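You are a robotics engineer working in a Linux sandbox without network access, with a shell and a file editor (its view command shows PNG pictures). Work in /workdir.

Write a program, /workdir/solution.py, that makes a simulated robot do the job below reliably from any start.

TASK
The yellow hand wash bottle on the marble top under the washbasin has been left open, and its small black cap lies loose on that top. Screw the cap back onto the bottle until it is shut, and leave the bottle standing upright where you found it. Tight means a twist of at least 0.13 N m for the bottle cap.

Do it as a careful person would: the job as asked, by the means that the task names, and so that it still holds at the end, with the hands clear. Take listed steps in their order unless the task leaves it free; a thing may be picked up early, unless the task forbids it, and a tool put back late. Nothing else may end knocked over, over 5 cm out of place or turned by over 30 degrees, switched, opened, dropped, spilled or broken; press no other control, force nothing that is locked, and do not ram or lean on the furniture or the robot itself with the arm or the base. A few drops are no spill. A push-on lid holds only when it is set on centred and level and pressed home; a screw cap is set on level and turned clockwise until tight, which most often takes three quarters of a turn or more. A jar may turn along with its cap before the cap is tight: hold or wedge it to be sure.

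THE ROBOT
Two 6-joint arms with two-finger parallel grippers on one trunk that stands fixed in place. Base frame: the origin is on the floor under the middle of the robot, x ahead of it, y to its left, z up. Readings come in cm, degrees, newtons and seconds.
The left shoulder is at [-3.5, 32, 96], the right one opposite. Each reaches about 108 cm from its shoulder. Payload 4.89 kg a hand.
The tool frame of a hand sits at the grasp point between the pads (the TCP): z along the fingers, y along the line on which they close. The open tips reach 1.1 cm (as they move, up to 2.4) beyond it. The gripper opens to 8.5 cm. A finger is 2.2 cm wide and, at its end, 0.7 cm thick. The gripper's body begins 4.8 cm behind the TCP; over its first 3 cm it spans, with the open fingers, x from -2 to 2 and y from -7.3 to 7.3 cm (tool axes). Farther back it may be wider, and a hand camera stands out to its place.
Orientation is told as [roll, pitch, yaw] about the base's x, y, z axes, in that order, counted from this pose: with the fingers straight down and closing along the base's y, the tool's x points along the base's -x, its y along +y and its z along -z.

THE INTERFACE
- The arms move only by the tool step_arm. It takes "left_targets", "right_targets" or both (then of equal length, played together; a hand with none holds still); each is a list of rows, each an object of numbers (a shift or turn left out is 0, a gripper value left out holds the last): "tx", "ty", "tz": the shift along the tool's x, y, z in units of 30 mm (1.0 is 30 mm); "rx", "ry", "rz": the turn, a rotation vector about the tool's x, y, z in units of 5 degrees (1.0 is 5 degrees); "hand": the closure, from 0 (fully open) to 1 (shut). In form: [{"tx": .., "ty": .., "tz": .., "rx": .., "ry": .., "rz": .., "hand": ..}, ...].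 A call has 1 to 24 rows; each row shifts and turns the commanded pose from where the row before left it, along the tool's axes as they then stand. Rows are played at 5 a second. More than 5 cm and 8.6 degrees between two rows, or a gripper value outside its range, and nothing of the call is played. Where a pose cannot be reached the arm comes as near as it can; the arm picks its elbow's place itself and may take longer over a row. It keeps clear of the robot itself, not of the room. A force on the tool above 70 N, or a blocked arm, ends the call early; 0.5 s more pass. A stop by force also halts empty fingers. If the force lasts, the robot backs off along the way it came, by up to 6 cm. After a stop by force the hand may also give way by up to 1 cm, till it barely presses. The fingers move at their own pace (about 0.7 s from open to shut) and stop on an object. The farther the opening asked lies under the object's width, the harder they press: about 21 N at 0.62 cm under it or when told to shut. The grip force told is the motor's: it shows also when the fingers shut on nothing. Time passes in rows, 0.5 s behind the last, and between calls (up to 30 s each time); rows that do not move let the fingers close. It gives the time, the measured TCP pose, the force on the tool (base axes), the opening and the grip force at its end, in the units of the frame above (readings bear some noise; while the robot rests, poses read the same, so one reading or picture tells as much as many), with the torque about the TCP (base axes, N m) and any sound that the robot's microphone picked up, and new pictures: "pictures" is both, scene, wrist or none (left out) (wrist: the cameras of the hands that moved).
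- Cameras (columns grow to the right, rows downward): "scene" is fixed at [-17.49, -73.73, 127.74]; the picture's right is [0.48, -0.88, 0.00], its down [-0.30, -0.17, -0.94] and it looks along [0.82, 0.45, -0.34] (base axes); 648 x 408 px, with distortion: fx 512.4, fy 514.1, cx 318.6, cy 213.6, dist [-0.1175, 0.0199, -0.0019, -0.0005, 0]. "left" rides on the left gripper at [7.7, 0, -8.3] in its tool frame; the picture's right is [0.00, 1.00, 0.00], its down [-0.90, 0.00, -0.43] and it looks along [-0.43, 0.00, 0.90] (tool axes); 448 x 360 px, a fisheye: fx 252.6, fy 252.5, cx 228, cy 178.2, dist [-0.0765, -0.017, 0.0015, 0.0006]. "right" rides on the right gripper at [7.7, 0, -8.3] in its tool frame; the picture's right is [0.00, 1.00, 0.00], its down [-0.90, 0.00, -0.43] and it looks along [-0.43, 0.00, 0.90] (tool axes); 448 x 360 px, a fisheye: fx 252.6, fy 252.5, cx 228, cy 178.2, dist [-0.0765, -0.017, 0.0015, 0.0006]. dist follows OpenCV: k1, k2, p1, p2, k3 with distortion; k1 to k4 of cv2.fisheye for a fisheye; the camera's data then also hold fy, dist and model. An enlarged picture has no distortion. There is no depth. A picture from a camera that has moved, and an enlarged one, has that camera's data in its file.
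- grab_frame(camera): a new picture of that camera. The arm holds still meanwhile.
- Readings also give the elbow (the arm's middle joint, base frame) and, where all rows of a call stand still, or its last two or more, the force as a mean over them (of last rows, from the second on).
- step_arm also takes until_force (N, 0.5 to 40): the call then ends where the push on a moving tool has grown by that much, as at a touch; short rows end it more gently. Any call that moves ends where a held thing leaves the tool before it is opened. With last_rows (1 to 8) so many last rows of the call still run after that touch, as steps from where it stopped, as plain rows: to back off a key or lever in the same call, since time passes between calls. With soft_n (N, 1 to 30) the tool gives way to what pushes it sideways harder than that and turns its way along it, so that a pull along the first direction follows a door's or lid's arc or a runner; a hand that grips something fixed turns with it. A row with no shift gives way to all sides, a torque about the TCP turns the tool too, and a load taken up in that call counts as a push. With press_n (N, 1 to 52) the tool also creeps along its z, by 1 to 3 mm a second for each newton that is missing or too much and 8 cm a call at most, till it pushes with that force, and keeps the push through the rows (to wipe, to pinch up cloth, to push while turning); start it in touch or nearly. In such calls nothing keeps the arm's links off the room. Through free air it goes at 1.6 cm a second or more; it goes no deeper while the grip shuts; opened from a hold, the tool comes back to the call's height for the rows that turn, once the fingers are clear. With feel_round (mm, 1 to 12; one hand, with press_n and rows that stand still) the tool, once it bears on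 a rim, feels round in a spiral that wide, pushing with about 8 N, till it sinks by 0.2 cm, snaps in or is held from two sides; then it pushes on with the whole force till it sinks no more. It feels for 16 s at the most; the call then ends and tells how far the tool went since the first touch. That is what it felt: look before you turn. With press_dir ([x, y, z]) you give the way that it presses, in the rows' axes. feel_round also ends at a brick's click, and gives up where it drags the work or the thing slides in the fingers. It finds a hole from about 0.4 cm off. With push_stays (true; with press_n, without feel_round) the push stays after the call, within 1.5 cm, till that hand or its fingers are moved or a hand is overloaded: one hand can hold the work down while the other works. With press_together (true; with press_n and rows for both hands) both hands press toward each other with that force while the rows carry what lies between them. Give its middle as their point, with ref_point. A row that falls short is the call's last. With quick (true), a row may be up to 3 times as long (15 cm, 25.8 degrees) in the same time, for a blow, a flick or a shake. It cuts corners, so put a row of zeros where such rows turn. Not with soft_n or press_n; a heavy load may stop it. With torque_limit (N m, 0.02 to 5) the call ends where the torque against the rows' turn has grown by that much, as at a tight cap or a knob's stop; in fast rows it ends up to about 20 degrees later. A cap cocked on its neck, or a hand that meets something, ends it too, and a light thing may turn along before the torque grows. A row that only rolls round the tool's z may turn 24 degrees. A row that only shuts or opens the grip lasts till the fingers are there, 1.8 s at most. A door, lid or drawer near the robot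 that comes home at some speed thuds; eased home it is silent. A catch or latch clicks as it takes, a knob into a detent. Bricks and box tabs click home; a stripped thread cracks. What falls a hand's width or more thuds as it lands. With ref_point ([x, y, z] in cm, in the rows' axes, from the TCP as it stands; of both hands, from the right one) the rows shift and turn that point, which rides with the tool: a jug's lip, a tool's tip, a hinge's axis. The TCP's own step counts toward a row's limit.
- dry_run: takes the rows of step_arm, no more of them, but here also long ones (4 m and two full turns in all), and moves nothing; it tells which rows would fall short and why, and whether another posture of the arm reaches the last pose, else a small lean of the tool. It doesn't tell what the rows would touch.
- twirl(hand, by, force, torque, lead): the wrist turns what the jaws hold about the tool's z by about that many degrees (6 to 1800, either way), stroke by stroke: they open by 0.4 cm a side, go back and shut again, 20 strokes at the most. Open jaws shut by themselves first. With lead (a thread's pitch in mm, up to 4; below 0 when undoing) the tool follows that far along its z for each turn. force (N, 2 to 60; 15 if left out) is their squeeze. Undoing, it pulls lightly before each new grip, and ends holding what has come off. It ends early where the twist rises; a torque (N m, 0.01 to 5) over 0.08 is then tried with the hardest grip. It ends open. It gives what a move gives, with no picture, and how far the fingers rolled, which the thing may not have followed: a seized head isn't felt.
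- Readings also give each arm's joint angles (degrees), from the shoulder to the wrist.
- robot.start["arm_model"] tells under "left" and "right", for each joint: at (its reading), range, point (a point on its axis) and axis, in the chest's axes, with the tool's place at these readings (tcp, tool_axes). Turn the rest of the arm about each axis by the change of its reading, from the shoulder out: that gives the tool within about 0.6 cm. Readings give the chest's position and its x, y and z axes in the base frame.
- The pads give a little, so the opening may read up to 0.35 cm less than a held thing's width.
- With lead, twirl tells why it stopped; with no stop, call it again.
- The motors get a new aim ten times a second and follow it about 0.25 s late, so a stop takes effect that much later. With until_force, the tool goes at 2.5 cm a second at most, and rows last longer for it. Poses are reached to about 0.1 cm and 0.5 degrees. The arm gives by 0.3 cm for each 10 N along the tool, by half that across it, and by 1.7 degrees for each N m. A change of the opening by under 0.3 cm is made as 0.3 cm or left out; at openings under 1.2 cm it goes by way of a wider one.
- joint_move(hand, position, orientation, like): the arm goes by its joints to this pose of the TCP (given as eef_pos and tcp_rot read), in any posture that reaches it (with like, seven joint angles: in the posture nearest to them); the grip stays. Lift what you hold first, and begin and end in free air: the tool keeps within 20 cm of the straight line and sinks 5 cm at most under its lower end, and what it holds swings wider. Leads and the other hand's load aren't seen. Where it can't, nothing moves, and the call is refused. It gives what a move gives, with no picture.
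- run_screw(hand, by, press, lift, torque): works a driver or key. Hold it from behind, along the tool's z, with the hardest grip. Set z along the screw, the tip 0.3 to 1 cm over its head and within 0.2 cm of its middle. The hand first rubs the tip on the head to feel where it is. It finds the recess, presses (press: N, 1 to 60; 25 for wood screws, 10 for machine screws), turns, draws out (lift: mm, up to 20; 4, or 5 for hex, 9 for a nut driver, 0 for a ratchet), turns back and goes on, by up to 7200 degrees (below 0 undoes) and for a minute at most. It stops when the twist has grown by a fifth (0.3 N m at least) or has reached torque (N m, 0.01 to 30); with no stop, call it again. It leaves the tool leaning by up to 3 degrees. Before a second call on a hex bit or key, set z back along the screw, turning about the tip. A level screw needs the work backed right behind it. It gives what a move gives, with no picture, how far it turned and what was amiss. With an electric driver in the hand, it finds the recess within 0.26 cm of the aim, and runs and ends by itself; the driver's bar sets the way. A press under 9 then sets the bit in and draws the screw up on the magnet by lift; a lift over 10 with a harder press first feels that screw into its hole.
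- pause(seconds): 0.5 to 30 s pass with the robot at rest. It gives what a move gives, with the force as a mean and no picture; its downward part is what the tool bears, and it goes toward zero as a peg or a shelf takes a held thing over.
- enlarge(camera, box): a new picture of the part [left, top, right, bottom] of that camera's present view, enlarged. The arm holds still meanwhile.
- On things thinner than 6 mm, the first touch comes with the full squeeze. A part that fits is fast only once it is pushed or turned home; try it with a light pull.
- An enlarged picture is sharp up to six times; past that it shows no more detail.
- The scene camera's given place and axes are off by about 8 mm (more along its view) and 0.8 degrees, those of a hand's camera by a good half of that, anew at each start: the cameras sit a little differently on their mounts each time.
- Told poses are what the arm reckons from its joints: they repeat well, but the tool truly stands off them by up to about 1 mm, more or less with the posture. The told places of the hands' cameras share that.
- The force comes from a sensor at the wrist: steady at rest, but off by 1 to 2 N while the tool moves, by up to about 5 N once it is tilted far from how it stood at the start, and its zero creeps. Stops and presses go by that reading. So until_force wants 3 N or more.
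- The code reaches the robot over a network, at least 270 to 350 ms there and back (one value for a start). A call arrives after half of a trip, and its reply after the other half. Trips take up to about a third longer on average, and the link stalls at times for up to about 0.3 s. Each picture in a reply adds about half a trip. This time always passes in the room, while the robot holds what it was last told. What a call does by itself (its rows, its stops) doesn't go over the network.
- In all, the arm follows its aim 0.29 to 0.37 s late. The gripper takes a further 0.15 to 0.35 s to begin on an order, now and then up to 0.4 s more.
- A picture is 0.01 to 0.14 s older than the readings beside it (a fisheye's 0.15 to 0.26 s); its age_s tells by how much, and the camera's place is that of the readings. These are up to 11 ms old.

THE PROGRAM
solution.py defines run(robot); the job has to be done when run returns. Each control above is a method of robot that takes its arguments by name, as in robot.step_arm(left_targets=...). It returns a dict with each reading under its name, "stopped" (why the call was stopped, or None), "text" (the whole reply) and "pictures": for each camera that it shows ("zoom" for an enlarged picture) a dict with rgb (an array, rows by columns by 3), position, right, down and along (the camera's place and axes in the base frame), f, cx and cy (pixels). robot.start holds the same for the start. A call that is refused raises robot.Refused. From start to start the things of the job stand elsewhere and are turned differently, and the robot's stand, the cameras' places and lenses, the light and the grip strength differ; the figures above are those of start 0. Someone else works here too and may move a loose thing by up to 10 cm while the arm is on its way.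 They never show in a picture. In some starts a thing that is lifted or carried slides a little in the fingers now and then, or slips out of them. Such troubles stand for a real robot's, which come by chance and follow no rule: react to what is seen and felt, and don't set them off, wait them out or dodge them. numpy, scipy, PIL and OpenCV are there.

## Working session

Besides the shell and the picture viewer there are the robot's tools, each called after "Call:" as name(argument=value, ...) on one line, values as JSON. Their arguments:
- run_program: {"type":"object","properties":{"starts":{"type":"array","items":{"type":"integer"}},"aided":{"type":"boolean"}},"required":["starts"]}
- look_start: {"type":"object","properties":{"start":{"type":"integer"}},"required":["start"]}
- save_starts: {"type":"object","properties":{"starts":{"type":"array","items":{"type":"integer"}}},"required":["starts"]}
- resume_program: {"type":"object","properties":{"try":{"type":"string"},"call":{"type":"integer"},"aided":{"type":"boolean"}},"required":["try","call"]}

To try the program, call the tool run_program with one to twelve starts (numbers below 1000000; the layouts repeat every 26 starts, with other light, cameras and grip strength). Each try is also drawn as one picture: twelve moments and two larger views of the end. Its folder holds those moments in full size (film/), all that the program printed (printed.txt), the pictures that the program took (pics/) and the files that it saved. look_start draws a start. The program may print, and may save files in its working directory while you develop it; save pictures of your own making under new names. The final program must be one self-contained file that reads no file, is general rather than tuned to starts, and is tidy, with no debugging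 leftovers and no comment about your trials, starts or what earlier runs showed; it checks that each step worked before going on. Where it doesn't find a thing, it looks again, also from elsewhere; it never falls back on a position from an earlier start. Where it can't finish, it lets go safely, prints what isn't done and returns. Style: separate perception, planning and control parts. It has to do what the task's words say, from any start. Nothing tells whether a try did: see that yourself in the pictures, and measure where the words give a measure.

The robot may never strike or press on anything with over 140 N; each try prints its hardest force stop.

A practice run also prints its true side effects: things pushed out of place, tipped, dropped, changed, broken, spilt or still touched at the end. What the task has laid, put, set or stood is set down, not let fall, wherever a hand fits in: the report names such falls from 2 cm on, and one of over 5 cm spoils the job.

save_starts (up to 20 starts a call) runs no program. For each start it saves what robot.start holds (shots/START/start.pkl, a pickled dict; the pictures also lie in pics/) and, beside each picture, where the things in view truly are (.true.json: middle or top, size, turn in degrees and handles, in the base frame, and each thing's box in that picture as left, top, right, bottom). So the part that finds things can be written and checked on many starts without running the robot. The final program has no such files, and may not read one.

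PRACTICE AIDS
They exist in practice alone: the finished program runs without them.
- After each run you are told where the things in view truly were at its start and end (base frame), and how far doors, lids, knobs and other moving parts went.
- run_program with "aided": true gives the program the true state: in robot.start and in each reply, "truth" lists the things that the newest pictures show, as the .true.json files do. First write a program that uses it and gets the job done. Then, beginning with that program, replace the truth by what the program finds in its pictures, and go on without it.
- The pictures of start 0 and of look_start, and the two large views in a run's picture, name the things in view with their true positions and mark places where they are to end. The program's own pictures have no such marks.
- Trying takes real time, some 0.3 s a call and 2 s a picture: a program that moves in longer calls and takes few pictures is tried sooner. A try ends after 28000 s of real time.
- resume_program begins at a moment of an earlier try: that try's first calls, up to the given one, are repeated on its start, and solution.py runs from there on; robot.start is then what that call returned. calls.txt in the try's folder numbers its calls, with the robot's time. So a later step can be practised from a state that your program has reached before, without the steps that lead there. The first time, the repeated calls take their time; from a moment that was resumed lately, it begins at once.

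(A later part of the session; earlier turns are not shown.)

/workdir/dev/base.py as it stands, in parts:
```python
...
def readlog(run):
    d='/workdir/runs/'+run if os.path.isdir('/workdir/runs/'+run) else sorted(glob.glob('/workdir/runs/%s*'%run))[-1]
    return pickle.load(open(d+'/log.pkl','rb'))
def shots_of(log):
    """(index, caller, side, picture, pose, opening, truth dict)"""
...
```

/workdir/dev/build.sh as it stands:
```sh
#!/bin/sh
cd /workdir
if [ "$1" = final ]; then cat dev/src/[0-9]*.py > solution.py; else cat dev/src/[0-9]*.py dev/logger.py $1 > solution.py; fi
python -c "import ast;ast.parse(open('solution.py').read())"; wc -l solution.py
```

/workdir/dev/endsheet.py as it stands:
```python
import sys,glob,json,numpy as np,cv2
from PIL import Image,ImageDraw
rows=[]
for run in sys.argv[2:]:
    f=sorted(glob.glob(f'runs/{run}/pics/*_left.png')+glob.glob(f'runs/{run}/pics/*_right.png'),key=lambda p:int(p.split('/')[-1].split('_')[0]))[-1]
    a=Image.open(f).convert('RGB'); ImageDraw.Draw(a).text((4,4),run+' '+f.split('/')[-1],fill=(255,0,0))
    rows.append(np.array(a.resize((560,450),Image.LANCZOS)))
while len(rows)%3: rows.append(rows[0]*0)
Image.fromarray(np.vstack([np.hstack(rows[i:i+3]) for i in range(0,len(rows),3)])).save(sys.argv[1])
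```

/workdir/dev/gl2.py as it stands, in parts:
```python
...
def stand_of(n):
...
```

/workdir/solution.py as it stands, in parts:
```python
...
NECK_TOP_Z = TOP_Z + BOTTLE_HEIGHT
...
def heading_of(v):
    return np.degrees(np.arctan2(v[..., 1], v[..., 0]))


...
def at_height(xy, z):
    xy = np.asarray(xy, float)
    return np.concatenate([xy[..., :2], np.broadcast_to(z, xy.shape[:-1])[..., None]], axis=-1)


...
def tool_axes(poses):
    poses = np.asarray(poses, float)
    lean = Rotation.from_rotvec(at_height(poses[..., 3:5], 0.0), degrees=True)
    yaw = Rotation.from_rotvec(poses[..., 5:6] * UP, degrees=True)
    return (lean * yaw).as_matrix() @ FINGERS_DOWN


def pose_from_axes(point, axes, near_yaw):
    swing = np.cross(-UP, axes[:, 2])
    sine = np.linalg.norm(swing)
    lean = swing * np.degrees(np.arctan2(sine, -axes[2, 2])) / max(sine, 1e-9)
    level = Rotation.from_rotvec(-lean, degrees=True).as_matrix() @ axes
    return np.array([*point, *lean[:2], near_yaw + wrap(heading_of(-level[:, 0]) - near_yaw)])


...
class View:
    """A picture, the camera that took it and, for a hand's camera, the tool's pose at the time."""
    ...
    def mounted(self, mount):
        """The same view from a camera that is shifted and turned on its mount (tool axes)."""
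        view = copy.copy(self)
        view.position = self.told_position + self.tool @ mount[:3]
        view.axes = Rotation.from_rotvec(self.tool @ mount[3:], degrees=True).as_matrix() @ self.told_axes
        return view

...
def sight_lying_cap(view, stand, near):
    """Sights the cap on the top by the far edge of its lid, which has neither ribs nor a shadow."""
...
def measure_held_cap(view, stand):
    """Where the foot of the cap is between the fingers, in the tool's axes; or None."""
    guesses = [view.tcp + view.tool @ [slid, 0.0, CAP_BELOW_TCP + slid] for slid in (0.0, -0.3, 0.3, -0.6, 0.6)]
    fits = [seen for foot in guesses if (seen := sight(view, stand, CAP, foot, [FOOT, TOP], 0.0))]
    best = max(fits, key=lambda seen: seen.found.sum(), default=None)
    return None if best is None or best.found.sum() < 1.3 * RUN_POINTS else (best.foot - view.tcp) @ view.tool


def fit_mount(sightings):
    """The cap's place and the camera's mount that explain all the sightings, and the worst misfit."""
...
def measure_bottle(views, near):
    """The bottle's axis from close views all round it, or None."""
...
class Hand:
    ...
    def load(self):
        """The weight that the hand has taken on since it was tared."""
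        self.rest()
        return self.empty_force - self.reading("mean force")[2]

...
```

View /workdir/dev/b.png

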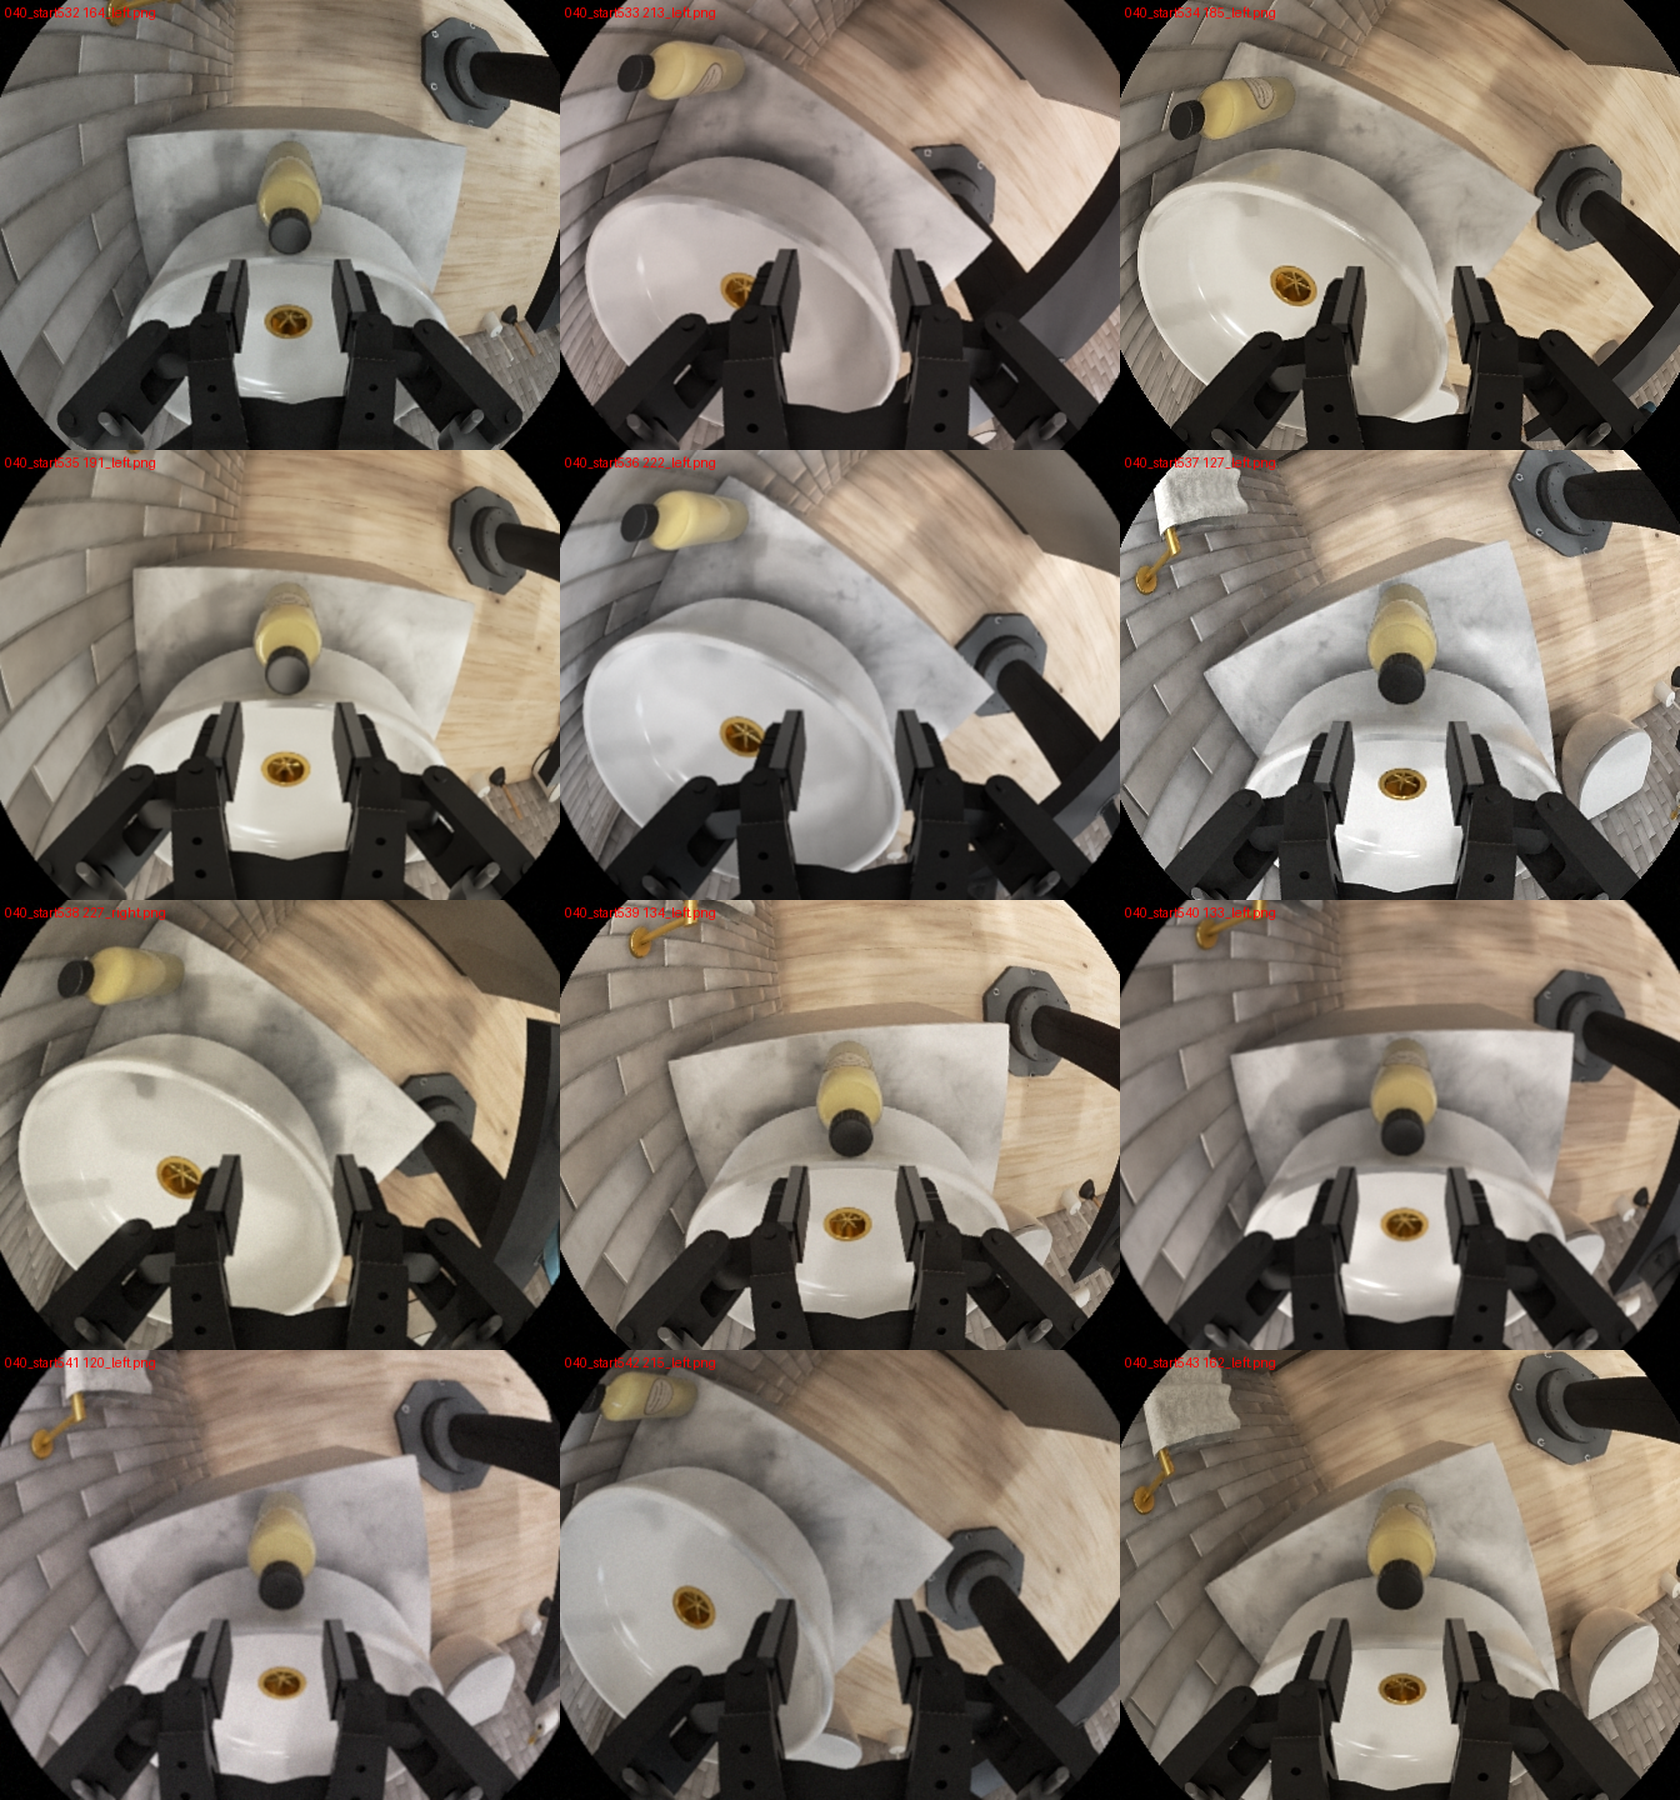

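Call:
run_program(starts=[528,544,545], aided=true)

```text
start 528: the program ran to its end; ended at 240 s after 103 calls; force stops 0; side effects: none; picture: runs/041_start528/film.png
truly, at the start (base frame, cm): hand wash bottle middle [79.1, -1.3, 85.0], turned 36.0 degrees; tap lever middle [96.0, 27.3, 107.1], turned to 0.0 degrees (shut 0.0, open 48.0); temperature knob middle [97.0, 27.3, 112.2], turned to 0.0 degrees (shut -45.0, open 45.0)
truly, at the end (base frame, cm): hand wash bottle middle [79.1, -1.3, 85.0], turned 30.0 degrees; bar of soap middle [63.0, -62.0, 79.0], turned -90.0 degrees; soap dish middle [63.0, -62.0, 77.8], turned -90.0 degrees
truly, parts that move: tap lever turns from 0 (shut) to 48 (open) degrees: 0 at the start, 0 to 0 on the way, 0 at the end; temperature knob turns from -45 (shut) to 45 (open) degrees: 0 at the start, 0 to 0 on the way, 0 at the end; vanity drawer slides from 0 (shut) to 300 (open) mm: 0 at the start, 0 to 0 on the way, 0 at the end
      TRUTH 1 3.4 tle [79.1, -1.3, 85.0] 36.0 0
  2 plan_work left [ -0.4 -20.8] [ -0.4 -20.8]
      TRUTH 5 14.1 cap [65.0, 0.0, 77.3] 0.0 0
  17 fit_mount cap [65.02  0.1 ] mount [-0.38 -0.12  0.77  0.38 -0.29 -0.01] 0.01
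  32 fit_mount cap [65.02  0.09] mount [-0.57 -0.2   0.88  0.13  0.01  0.28] 0.011
  46 measure_bottle [79.11  -1.229] [79.1 -1.3]
  58 measure_held_cap [0.15 0.06 2.61] z -15.22
  64 measure_held_cap [0.14 0.07 2.6 ] z 1.24
  70 measure_held_cap [0.11 0.06 2.61] z -0.78
      STOP 87 the twist at the wrist rose to the torque asked for
  93 final_twist 0.22 turned 340 grips 20.1 20.3
The cap is tight at 0.22 N m.
The bottle is shut and stands at its place.
calls 104 time 239.5

start 544: the program ran to its end; ended at 353 s after 158 calls; force stops 0; side effects: none; picture: runs/041_start544/film.png
truly, at the start (base frame, cm): hand wash bottle middle [57.4, -6.4, 85.0], turned 114.0 degrees; temperature knob middle [67.0, 22.3, 112.2], turned to 0.0 degrees (shut -45.0, open 45.0); tap lever middle [66.0, 22.3, 107.1], turned to 0.0 degrees (shut 0.0, open 48.0); soap pump middle [58.8, -67.0, 91.9], slid to -0.0 (shut 0.0, open 1.3); hand towel middle [62.5, -41.0, 69.5], its own corners [[63.2, -53.4, 56.5], [64.5, -29.0, 57.1], [61.7, -29.6, 58.4], [61.2, -53.3, 59.1]], 7% lying open
truly, at the end (base frame, cm): hand wash bottle middle [57.4, -6.4, 85.0], turned 112.0 degrees; soap pump middle [58.8, -67.0, 91.9], slid to -0.0 (shut 0.0, open 1.3); basin plug middle [46.0, -63.0, 78.1], turned 0.0 degrees; bottle cap middle [57.4, -6.4, 93.0], turned -1.0 degrees; soap dispenser middle [61.0, -67.0, 83.0], turned 0.0 degrees; bar of soap middle [33.0, -67.0, 79.0], turned -90.0 degrees
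truly, parts that move: temperature knob turns from -45 (shut) to 45 (open) degrees: 0 at the start, 0 to 0 on the way, 0 at the end; tap lever turns from 0 (shut) to 48 (open) degrees: 0 at the start, 0 to 0 on the way, 0 at the end; soap pump slides from 0 (shut) to 13 (open) mm: -0 at the start, -0 to -0 on the way, -0 at the end
      TRUTH 1 4.8 tle [57.4, -6.4, 85.0] 114.0 0
      TRUTH 1 4.8 cap [35.0, -5.0, 77.3] 0.0 0
  2 plan_work left [ 10.7 -20.8] [ -3.8 -20.9]
  7 glance ['bottle', 'cap'] [58.037 -6.5  ] [35.577 -5.176]
  17 fit_mount cap [35.04 -4.98] mount [-0.05  0.22 -0.01 -0.41  0.08 -0.1 ] 0.01
  49 plan_work left [ -2.9 -20.9] [ -2.9 -20.9]
  61 fit_mount cap [35.05 -4.98] mount [ 0.11  0.33  0.07 -0.17 -0.28 -0.06] 0.014
  75 measure_bottle [45.854 -5.847] [45.8 -5.9]
  87 measure_held_cap [0.13 0.02 2.63] z -15.28
  92 measure_held_cap [0.14 0.02 2.64] z 1.09
  99 measure_held_cap [ 0.13 -0.01  2.63] z -0.84
      TRUTH 100 204.3 tle [45.8, -5.7, 85.0] 114.0 0
      TRUTH 100 204.3 cap [45.8, -5.7, 93.3] -4.0 0
      TRUTH 116 267.1 tle [46.0, -5.7, 85.0] 112.0 0
      STOP 116 the twist at the wrist rose to the torque asked for
  122 final_twist 0.25 turned 342 grips 44.6 44.6
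The cap is tight at 0.25 N m.
The bottle is shut and stands at its place.
calls 159 time 353.0

start 545: the program ran to its end; ended at 338 s after 156 calls; force stops 0; side effects: none; picture: runs/041_start545/film.png
truly, at the start (base frame, cm): hand wash bottle middle [91.0, 7.7, 85.0], turned -175.0 degrees; tap lever middle [91.0, 37.3, 107.1], turned to 0.0 degrees (shut 0.0, open 48.0); temperature knob middle [92.0, 37.3, 112.2], turned to 0.0 degrees (shut -45.0, open 45.0); bottle cap middle [60.0, 10.0, 77.3], turned 0.0 degrees
truly, at the end (base frame, cm): hand wash bottle middle [91.2, 7.8, 85.0], turned -174.0 degrees; bar of soap middle [58.0, -52.0, 79.0], turned -90.0 degrees; soap dish middle [58.0, -52.0, 77.8], turned -90.0 degrees; open tin of marble wax middle [67.5, -57.5, 78.1], turned -90.0 degrees; basin plug middle [71.0, -48.0, 78.1], turned 0.0 degrees; soap pump middle [83.8, -52.0, 91.9], slid to -0.0 (shut 0.0, open 1.3)
truly, parts that move: tap lever turns from 0 (shut) to 48 (open) degrees: 0 at the start, 0 to 0 on the way, 0 at the end; temperature knob turns from -45 (shut) to 45 (open) degrees: 0 at the start, 0 to 0 on the way, 0 at the end; soap pump slides from 0 (shut) to 13 (open) mm: -0 at the start, -0 to -0 on the way, -0 at the end; vanity drawer slides from 0 (shut) to 300 (open) mm: 0 at the start, 0 to 0 on the way, 0 at the end
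      TRUTH 1 3.2 tle [91.0, 7.7, 85.0] -175.0 0
      TRUTH 1 3.2 cap [60.0, 10.0, 77.3] 0.0 0
  2 plan_work left [ 14.8 -23.5] [  3.8 -20.9]
  7 glance ['bottle', 'cap'] [91.805  7.362] [60.054  9.646]
  17 fit_mount cap [59.99 10.04] mount [-0.4   0.22  0.55  0.03 -0.13 -0.07] 0.009
  49 plan_work left [  2.2 -21.1] [  2.2 -21.1]
  61 fit_mount cap [60.   10.04] mount [-0.52  0.15  0.66 -0.17  0.03  0.2 ] 0.012
  75 measure_bottle [77.328  8.235] [77.3  8.2]
  87 measure_held_cap [-0.02  0.02  2.66] z -15.29
  93 measure_held_cap [-0.05  0.07  2.65] z 1.13
  99 measure_held_cap [-0.05  0.03  2.65] z -0.80
      STOP 114 the twist at the wrist rose to the torque asked for
  120 final_twist 0.25 turned 340 grips 41.2 40.1
The cap is tight at 0.25 N m.
The bottle is shut and stands at its place.
calls 157 time 338.2
```

```bash
cd /workdir; cp dev/final_v32.py solution.py; cat > dev/t528.py <<'EOF'
exec(open('/workdir/dev/gl2.py').read().split("if __name__")[0])
np.set_printoptions(precision=3)
def pic(path):
    p=json.load(open(path+'.json'));p={k:(np.array(v) if isinstance(v,list) and k!='dist' else v) for k,v in p.items()}
    p['rgb']=cv2.imread(path+'.png')[...,::-1].copy();return p
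L=readlog('041_start528');s0=[s for s in shots_of(L) if s['name']=='enlarge'][0]
T0=tool_axes(s0['pose']);A0=s0['view'].told_axes;rel=T0.T@A0;off=(s0['view'].told_position-s0['pose'][:3])@T0
print(off)
def view(n,kind='zoom'):
    p=pic('runs/039_start528/pics/%03d_%s'%(n,kind));A=np.column_stack([p['right'],p['down'],p['along']])
    U,_,V=np.linalg.svd(A@rel.T);T=U@V
    return View(p,pose_from_axes(p['position']-T@off,T,0.))
st=stand_of(528)
for cal,neck,held in (([14,18,22,34,38,41],[50,55,59],[74]),([152,155,159,170,173,176],[184,189,192],[205,212,225,232,246,260,268,281,292,305,319,325,332,337,343,357,362])):
    mount=np.zeros(6);S=[]
    for grp in (cal[:3],cal[3:]):
        vs=[view(n).mounted(mount) for n in grp]
        S+=[sight_lying_cap(v,st,v.tcp[:2]) for v in vs];print([None if s is None else int(s.found.sum()) for s in S],[round(v.tcp[2],1) for v in vs],[round(heading_of(-v.tool[:,0])) for v in vs])
        cap,mount,mis=fit_mount([s for s in S if s]);print(cap,mount,mis)
    vs=[view(n).mounted(mount) for n in neck];b=measure_bottle(vs,vs[0].tcp[:2]);print('bottle',b)
    for n in held:
        v=view(n).mounted(mount);o=measure_held_cap(v,st);print(n,o,(v.tcp+v.tool@o)-at_height(b,NECK_TOP_Z),round(heading_of(-v.tool[:,0])))
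EOF
python dev/t528.py
```

```text
[ 7.681 -0.098 -8.387]
[38, 44, 44] [np.float64(97.1), np.float64(97.1), np.float64(97.1)] [-146, -26, 94]
[65.023  0.116] [-0.453 -0.322  0.67  -0.032 -0.084  0.099] 0.005243751150295399
[38, 44, 44, 50, 50, 50] [np.float64(81.2), np.float64(81.2), np.float64(81.2)] [-40, 5, 50]
[65.012  0.107] [-0.577 -0.176  0.903  0.273 -0.     0.105] 0.008955055719184998
bottle [79.086 -1.228]
74 [ 0.139 -0.087  2.636] [-14.098   1.429 -15.25 ] 13
[41, 40, 43] [np.float64(97.2), np.float64(97.2), np.float64(97.2)] [-145, -25, 95]
[64.026  0.518] [-0.418 -0.25   0.633  0.125 -0.137  0.061] 0.008497642594131655
[41, 40, 43, 50, 50, 50] [np.float64(81.3), np.float64(81.3), np.float64(81.3)] [-70, -25, 20]
[64.02   0.511] [-0.551 -0.209  0.899  0.236 -0.057 -0.053] 0.018422115167238667
bottle [79.114 -1.221]
205 [-0.043 -0.096  2.5  ] [-15.11    1.782 -15.238] -25
212 [-0.04  -0.096  2.498] [0.047 0.067 1.153] 12
225 [-0.04  -0.096  2.498] [-0.049 -0.037  0.025] 12
232 [-0.04  -0.096  2.498] [-0.    -0.008  0.035] 12
246 [-0.04  -0.097  2.497] [0.07  0.018 0.046] 12
260 [-0.039 -0.097  2.496] [-0.093  0.035  0.065] 12
268 [-0.039 -0.097  2.496] [-0.014  0.088  0.065] 12
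281 [-0.039 -0.097  2.496] [-0.122 -0.071  0.035] 12
292 [-0.039 -0.096  2.496] [ 0.049 -0.013  0.067] 12
305 [-0.042 -0.098  2.498] [-0.025 -0.169  0.07 ] 12
319 [-0.04  -0.097  2.497] [ 0.069 -0.071  0.075] 12
325 [-0.04  -0.096  2.497] [0.098 0.008 0.054] 12
332 [-0.039 -0.097  2.496] [-0.131 -0.031  0.076] 12
337 [-0.04  -0.097  2.496] [0.035 0.11  0.073] 12
343 [-0.04  -0.097  2.497] [-0.022 -0.11   0.064] 12
357 [-0.04  -0.096  2.497] [0.179 0.014 0.064] 12
362 [-0.039 -0.096  2.497] [-0.031  0.059 -0.755] 12
```

```bash
cd /workdir; sh dev/build.sh final; cmp solution.py dev/final_v32.py && echo same
```

```text
1857 solution.py
same
```

Call:
run_program(starts=[570,571,1040,1041,1042,1043,1044,1045,1046,1047,1048,1049])

```text
start 570: the program ran to its end; ended at 448 s after 209 calls; force stops 0; side effects: none; picture: runs/042_start570/film.png
truly, at the start (base frame, cm): hand wash bottle middle [57.4, -6.4, 85.0], turned 114.0 degrees; temperature knob middle [67.0, 22.3, 112.2], turned to 0.0 degrees (shut -45.0, open 45.0); tap lever middle [66.0, 22.3, 107.1], turned to 0.0 degrees (shut 0.0, open 48.0)
truly, at the end (base frame, cm): hand wash bottle middle [57.5, -6.0, 85.0], turned 108.0 degrees; soap pump middle [58.8, -67.0, 91.9], slid to -0.0 (shut 0.0, open 1.3); basin plug middle [46.0, -63.0, 78.1], turned 0.0 degrees; soap dispenser middle [61.0, -67.0, 83.0], turned 0.0 degrees; bottle cap middle [57.5, -6.0, 93.0], turned 9.0 degrees; bar of soap middle [33.0, -67.0, 79.0], turned -90.0 degrees
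truly, parts that move: temperature knob turns from -45 (shut) to 45 (open) degrees: 0 at the start, 0 to 0 on the way, 0 at the end; tap lever turns from 0 (shut) to 48 (open) degrees: 0 at the start, 0 to 0 on the way, 0 at the end; soap pump slides from 0 (shut) to 13 (open) mm: -0 at the start, -0 to -0 on the way, -0 at the end; vanity drawer slides from 0 (shut) to 300 (open) mm: 0 at the start, 0 to 0 on the way, 0 at the end
Setback: the bottle slid down in the fingers.
Setback: the bottle slid down in the fingers.
The cap is tight at 0.25 N m.
The bottle is shut and stands at its place.

start 571: the program ran to its end; ended at 380 s after 167 calls; force stops 0; side effects: none; picture: runs/042_start571/film.png
truly, at the start (base frame, cm): hand wash bottle middle [91.0, 7.7, 85.0], turned -175.0 degrees; bottle cap middle [60.0, 10.0, 77.3], turned 0.0 degrees
truly, at the end (base frame, cm): hand wash bottle middle [91.2, 7.7, 85.0], turned -175.0 degrees; bar of soap middle [58.0, -52.0, 79.0], turned -90.0 degrees; soap dish middle [58.0, -52.0, 77.8], turned -90.0 degrees; open tin of marble wax middle [67.5, -57.5, 78.1], turned -90.0 degrees; basin plug middle [71.0, -48.0, 78.1], turned 0.0 degrees; soap pump middle [83.8, -52.0, 91.9], slid to -0.0 (shut 0.0, open 1.3)
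truly, parts that move: soap pump slides from 0 (shut) to 13 (open) mm: -0 at the start, -0 to -0 on the way, -0 at the end; tap lever turns from 0 (shut) to 48 (open) degrees: 0 at the start, 0 to 0 on the way, 0 at the end; temperature knob turns from -45 (shut) to 45 (open) degrees: 0 at the start, 0 to 0 on the way, 0 at the end; vanity drawer slides from 0 (shut) to 300 (open) mm: 0 at the start, 0 to 0 on the way, 0 at the end
The cap is tight at 0.23 N m.
The bottle is shut and stands at its place.

start 1040: the program ran to its end; ended at 437 s after 224 calls; force stops 0; side effects: none; picture: runs/042_start1040/film.png
truly, at the start (base frame, cm): hand wash bottle middle [62.2, -62.4, 85.0], turned -111.0 degrees; bottle cap middle [42.4, -42.4, 77.3], turned -45.0 degrees; temperature knob middle [84.3, -45.7, 112.2], turned to 0.0 degrees (shut -45.0, open 45.0); tap lever middle [83.7, -45.0, 107.1], turned to 0.0 degrees (shut 0.0, open 48.0)
truly, at the end (base frame, cm): hand wash bottle middle [62.0, -62.1, 85.0], turned -117.0 degrees; bottle cap middle [62.0, -62.1, 93.0], turned -45.0 degrees; tap lever middle [83.7, -45.0, 107.1], turned to 0.0 degrees (shut 0.0, open 48.0); temperature knob middle [84.3, -45.7, 112.2], turned to 0.0 degrees (shut -45.0, open 45.0)
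truly, parts that move: temperature knob turns from -45 (shut) to 45 (open) degrees: 0 at the start, 0 to 0 on the way, 0 at the end; tap lever turns from 0 (shut) to 48 (open) degrees: 0 at the start, 0 to 0 on the way, 0 at the end; vanity drawer slides from 0 (shut) to 300 (open) mm: 0 at the start, 0 to 0 on the way, 0 at the end
The cap is tight at 0.24 N m.
The bottle is shut and stands at its place.

start 1041: the program ran to its end; ended at 305 s after 147 calls; force stops 0; side effects: none; picture: runs/042_start1041/film.png
truly, at the start (base frame, cm): hand wash bottle middle [76.3, 4.5, 85.0], turned 117.0 degrees; bottle cap middle [60.0, 5.0, 77.3], turned 0.0 degrees; tap lever middle [91.0, 32.3, 107.1], turned to 0.0 degrees (shut 0.0, open 48.0)
truly, at the end (base frame, cm): hand wash bottle middle [76.2, 4.4, 85.0], turned 114.0 degrees; bar of soap middle [58.0, -57.0, 79.0], turned -90.0 degrees; soap dish middle [58.0, -57.0, 77.8], turned -90.0 degrees; basin plug middle [71.0, -53.0, 78.1], turned 0.0 degrees
truly, parts that move: tap lever turns from 0 (shut) to 48 (open) degrees: 0 at the start, 0 to 0 on the way, 0 at the end; temperature knob turns from -45 (shut) to 45 (open) degrees: 0 at the start, 0 to 0 on the way, 0 at the end; vanity drawer slides from 0 (shut) to 300 (open) mm: 0 at the start, 0 to 0 on the way, 0 at the end; soap pump slides from 0 (shut) to 13 (open) mm: -0 at the start, -0 to -0 on the way, -0 at the end
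The cap is tight at 0.25 N m.
The bottle is shut and stands at its place.

start 1042: the program ran to its end; ended at 424 s after 197 calls; force stops 0; side effects: none; picture: runs/042_start1042/film.png
truly, at the start (base frame, cm): hand wash bottle middle [86.9, -1.2, 85.0], turned 45.0 degrees; bottle cap middle [70.0, 0.0, 77.3], turned 0.0 degrees
truly, at the end (base frame, cm): hand wash bottle middle [87.1, -1.2, 85.0], turned 44.0 degrees
truly, parts that move: tap lever turns from 0 (shut) to 48 (open) degrees: 0 at the start, 0 to 0 on the way, 0 at the end; vanity drawer slides from 0 (shut) to 300 (open) mm: 0 at the start, 0 to 0 on the way, 0 at the end
Setback: the bottle slid down in the fingers.
Setback: the bottle slid down in the fingers.
The cap is tight at 0.22 N m.
The bottle is shut and stands at its place.

start 1043: the program ran to its end; ended at 329 s after 152 calls; force stops 0; side effects: none; picture: runs/042_start1043/film.png
truly, at the start (base frame, cm): hand wash bottle middle [83.3, -6.1, 85.0], turned -24.0 degrees; soap pump middle [88.8, -67.0, 91.9], slid to -0.0 (shut 0.0, open 1.3); basin plug middle [76.0, -63.0, 78.1], turned 0.0 degrees; bar of soap middle [63.0, -67.0, 79.0], turned -90.0 degrees; soap dish middle [63.0, -67.0, 77.8], turned -90.0 degrees; soap dispenser middle [91.0, -67.0, 83.0], turned 0.0 degrees; open tin of marble wax middle [72.5, -72.5, 78.1], turned -90.0 degrees; tap lever middle [96.0, 22.3, 107.1], turned to 0.0 degrees (shut 0.0, open 48.0); temperature knob middle [97.0, 22.3, 112.2], turned to 0.0 degrees (shut -45.0, open 45.0); bottle cap middle [65.0, -5.0, 77.3], turned 0.0 degrees
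truly, at the end (base frame, cm): hand wash bottle middle [83.4, -6.2, 85.0], turned -24.0 degrees
truly, parts that move: soap pump slides from 0 (shut) to 13 (open) mm: -0 at the start, -0 to -0 on the way, -0 at the end; tap lever turns from 0 (shut) to 48 (open) degrees: 0 at the start, 0 to 0 on the way, 0 at the end; temperature knob turns from -45 (shut) to 45 (open) degrees: 0 at the start, 0 to 0 on the way, 0 at the end; vanity drawer slides from 0 (shut) to 300 (open) mm: 0 at the start, 0 to 0 on the way, 0 at the end
The cap is tight at 0.25 N m.
The bottle is shut and stands at its place.

start 1044: the program ran to its end; ended at 239 s after 105 calls; force stops 0; side effects: none; picture: runs/042_start1044/film.png
truly, at the start (base frame, cm): hand wash bottle middle [70.2, -1.4, 85.0], turned -113.0 degrees; tap lever middle [86.0, 27.3, 107.1], turned to 0.0 degrees (shut 0.0, open 48.0); temperature knob middle [87.0, 27.3, 112.2], turned to 0.0 degrees (shut -45.0, open 45.0); bottle cap middle [55.0, 0.0, 77.3], turned 0.0 degrees
truly, at the end (base frame, cm): hand wash bottle middle [70.2, -1.5, 85.0], turned -118.0 degrees; bar of soap middle [53.0, -62.0, 79.0], turned -90.0 degrees; soap dish middle [53.0, -62.0, 77.8], turned -90.0 degrees; tap lever middle [86.0, 27.3, 107.1], turned to 0.0 degrees (shut 0.0, open 48.0); temperature knob middle [87.0, 27.3, 112.2], turned to 0.0 degrees (shut -45.0, open 45.0); basin plug middle [66.0, -58.0, 78.1], turned 0.0 degrees
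truly, parts that move: tap lever turns from 0 (shut) to 48 (open) degrees: 0 at the start, 0 to 0 on the way, 0 at the end; temperature knob turns from -45 (shut) to 45 (open) degrees: 0 at the start, 0 to 0 on the way, 0 at the end; soap pump slides from 0 (shut) to 13 (open) mm: -0 at the start, -0 to -0 on the way, -0 at the end; vanity drawer slides from 0 (shut) to 300 (open) mm: 0 at the start, 0 to 0 on the way, 0 at the end
The cap is tight at 0.24 N m.
The bottle is shut and stands at its place.

start 1045: the program ran to its end; ended at 391 s after 172 calls; force stops 0; side effects: none; picture: runs/042_start1045/film.png
truly, at the start (base frame, cm): hand wash bottle middle [81.3, 10.3, 85.0], turned -10.0 degrees; temperature knob middle [92.0, 37.3, 112.2], turned to 0.0 degrees (shut -45.0, open 45.0); bottle cap middle [60.0, 10.0, 77.3], turned 0.0 degrees
truly, at the end (base frame, cm): hand wash bottle middle [81.4, 10.1, 85.0], turned -12.0 degrees; bar of soap middle [58.0, -52.0, 79.0], turned -90.0 degrees; soap dish middle [58.0, -52.0, 77.8], turned -90.0 degrees; open tin of marble wax middle [67.5, -57.5, 78.1], turned -90.0 degrees; basin plug middle [71.0, -48.0, 78.1], turned 0.0 degrees; soap pump middle [83.8, -52.0, 91.9], slid to -0.0 (shut 0.0, open 1.3)
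truly, parts that move: temperature knob turns from -45 (shut) to 45 (open) degrees: 0 at the start, 0 to 0 on the way, 0 at the end; soap pump slides from 0 (shut) to 13 (open) mm: -0 at the start, -0 to -0 on the way, -0 at the end; tap lever turns from 0 (shut) to 48 (open) degrees: 0 at the start, 0 to 0 on the way, 0 at the end; vanity drawer slides from 0 (shut) to 300 (open) mm: 0 at the start, 0 to 0 on the way, 0 at the end
The cap is tight at 0.23 N m.
The bottle is shut and stands at its place.

start 1046: the program ran to its end; ended at 289 s after 140 calls; force stops 0; side effects: none; picture: runs/042_start1046/film.png
truly, at the start (base frame, cm): hand wash bottle middle [45.8, -52.7, 85.0], turned -120.0 degrees; bottle cap middle [38.9, -45.9, 77.3], turned -45.0 degrees; tap lever middle [80.1, -48.5, 107.1], turned to 0.0 degrees (shut 0.0, open 48.0); temperature knob middle [80.8, -49.2, 112.2], turned to 0.0 degrees (shut -45.0, open 45.0)
truly, at the end (base frame, cm): hand wash bottle middle [45.4, -52.8, 85.0], turned -122.0 degrees; bottle cap middle [45.4, -52.8, 93.0], turned -58.0 degrees; tap lever middle [80.1, -48.5, 107.1], turned to 0.0 degrees (shut 0.0, open 48.0); temperature knob middle [80.8, -49.2, 112.2], turned to 0.0 degrees (shut -45.0, open 45.0)
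truly, parts that move: tap lever turns from 0 (shut) to 48 (open) degrees: 0 at the start, 0 to 0 on the way, 0 at the end; temperature knob turns from -45 (shut) to 45 (open) degrees: 0 at the start, 0 to 0 on the way, 0 at the end; vanity drawer slides from 0 (shut) to 300 (open) mm: 0 at the start, 0 to 0 on the way, 0 at the end
The cap is tight at 0.23 N m.
The bottle is shut and stands at its place.

start 1047: the program ran to its end; ended at 402 s after 212 calls; force stops 0; side effects: none; picture: runs/042_start1047/film.png
truly, at the start (base frame, cm): hand wash bottle middle [66.6, -69.4, 85.0], turned 99.0 degrees; bottle cap middle [46.0, -45.9, 77.3], turned -45.0 degrees
truly, at the end (base frame, cm): hand wash bottle middle [66.8, -69.6, 85.0], turned 88.0 degrees; bottle cap middle [66.8, -69.6, 93.0], turned -51.0 degrees; temperature knob middle [87.9, -49.2, 112.2], turned to 0.0 degrees (shut -45.0, open 45.0)
truly, parts that move: temperature knob turns from -45 (shut) to 45 (open) degrees: 0 at the start, 0 to 0 on the way, 0 at the end; tap lever turns from 0 (shut) to 48 (open) degrees: 0 at the start, 0 to 0 on the way, 0 at the end; vanity drawer slides from 0 (shut) to 300 (open) mm: 0 at the start, 0 to 0 on the way, 0 at the end
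The cap is tight at 0.22 N m.
The bottle is shut and stands at its place.

start 1048: the program ran to its end; ended at 236 s after 104 calls; force stops 0; side effects: none; picture: runs/042_start1048/film.png
truly, at the start (base frame, cm): hand wash bottle middle [79.1, -1.3, 85.0], turned 36.0 degrees; bottle cap middle [65.0, 0.0, 77.3], turned 0.0 degrees
truly, at the end (base frame, cm): hand wash bottle middle [79.1, -1.2, 85.0], turned 36.0 degrees; bar of soap middle [63.0, -62.0, 79.0], turned -90.0 degrees; soap dish middle [63.0, -62.0, 77.8], turned -90.0 degrees
truly, parts that move: vanity drawer slides from 0 (shut) to 300 (open) mm: 0 at the start, 0 to 0 on the way, 0 at the end; tap lever turns from 0 (shut) to 48 (open) degrees: 0 at the start, 0 to 0 on the way, 0 at the end
The cap is tight at 0.24 N m.
The bottle is shut and stands at its place.

start 1049: the program ran to its end; ended at 350 s after 159 calls; force stops 0; side effects: none; picture: runs/042_start1049/film.png
truly, at the start (base frame, cm): hand wash bottle middle [78.7, -1.5, 85.0], turned -64.0 degrees; tap lever middle [86.0, 27.3, 107.1], turned to 0.0 degrees (shut 0.0, open 48.0); temperature knob middle [87.0, 27.3, 112.2], turned to 0.0 degrees (shut -45.0, open 45.0); bottle cap middle [55.0, 0.0, 77.3], turned 0.0 degrees; soap pump middle [78.8, -62.0, 91.9], slid to -0.0 (shut 0.0, open 1.3)
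truly, at the end (base frame, cm): hand wash bottle middle [78.5, -1.5, 85.0], turned -64.0 degrees; bar of soap middle [53.0, -62.0, 79.0], turned -90.0 degrees; soap dish middle [53.0, -62.0, 77.8], turned -90.0 degrees; tap lever middle [86.0, 27.3, 107.1], turned to 0.0 degrees (shut 0.0, open 48.0); temperature knob middle [87.0, 27.3, 112.2], turned to 0.0 degrees (shut -45.0, open 45.0); soap pump middle [78.8, -62.0, 91.9], slid to -0.0 (shut 0.0, open 1.3); basin plug middle [66.0, -58.0, 78.1], turned 0.0 degrees
truly, parts that move: tap lever turns from 0 (shut) to 48 (open) degrees: 0 at the start, 0 to 0 on the way, 0 at the end; temperature knob turns from -45 (shut) to 45 (open) degrees: 0 at the start, 0 to 0 on the way, 0 at the end; soap pump slides from 0 (shut) to 13 (open) mm: -0 at the start, -0 to -0 on the way, -0 at the end
The cap is tight at 0.25 N m.
The bottle is shut and stands at its place.
```

```bash
cd /workdir && cmp solution.py dev/final_v32.py && echo same && ls runs | tail -30 && python dev/endsheet.py dev/b.png $(cd runs; ls -d 042_*)
```

```text
same
039_start529
039_start530
039_start531
040_start532
040_start533
040_start534
040_start535
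040_start536
040_start537
040_start538
040_start539
040_start540
040_start541
040_start542
040_start543
041_start528
041_start544
041_start545
042_start1040
042_start1041
042_start1042
042_start1043
042_start1044
042_start1045
042_start1046
042_start1047
042_start1048
042_start1049
042_start570
042_start571
```

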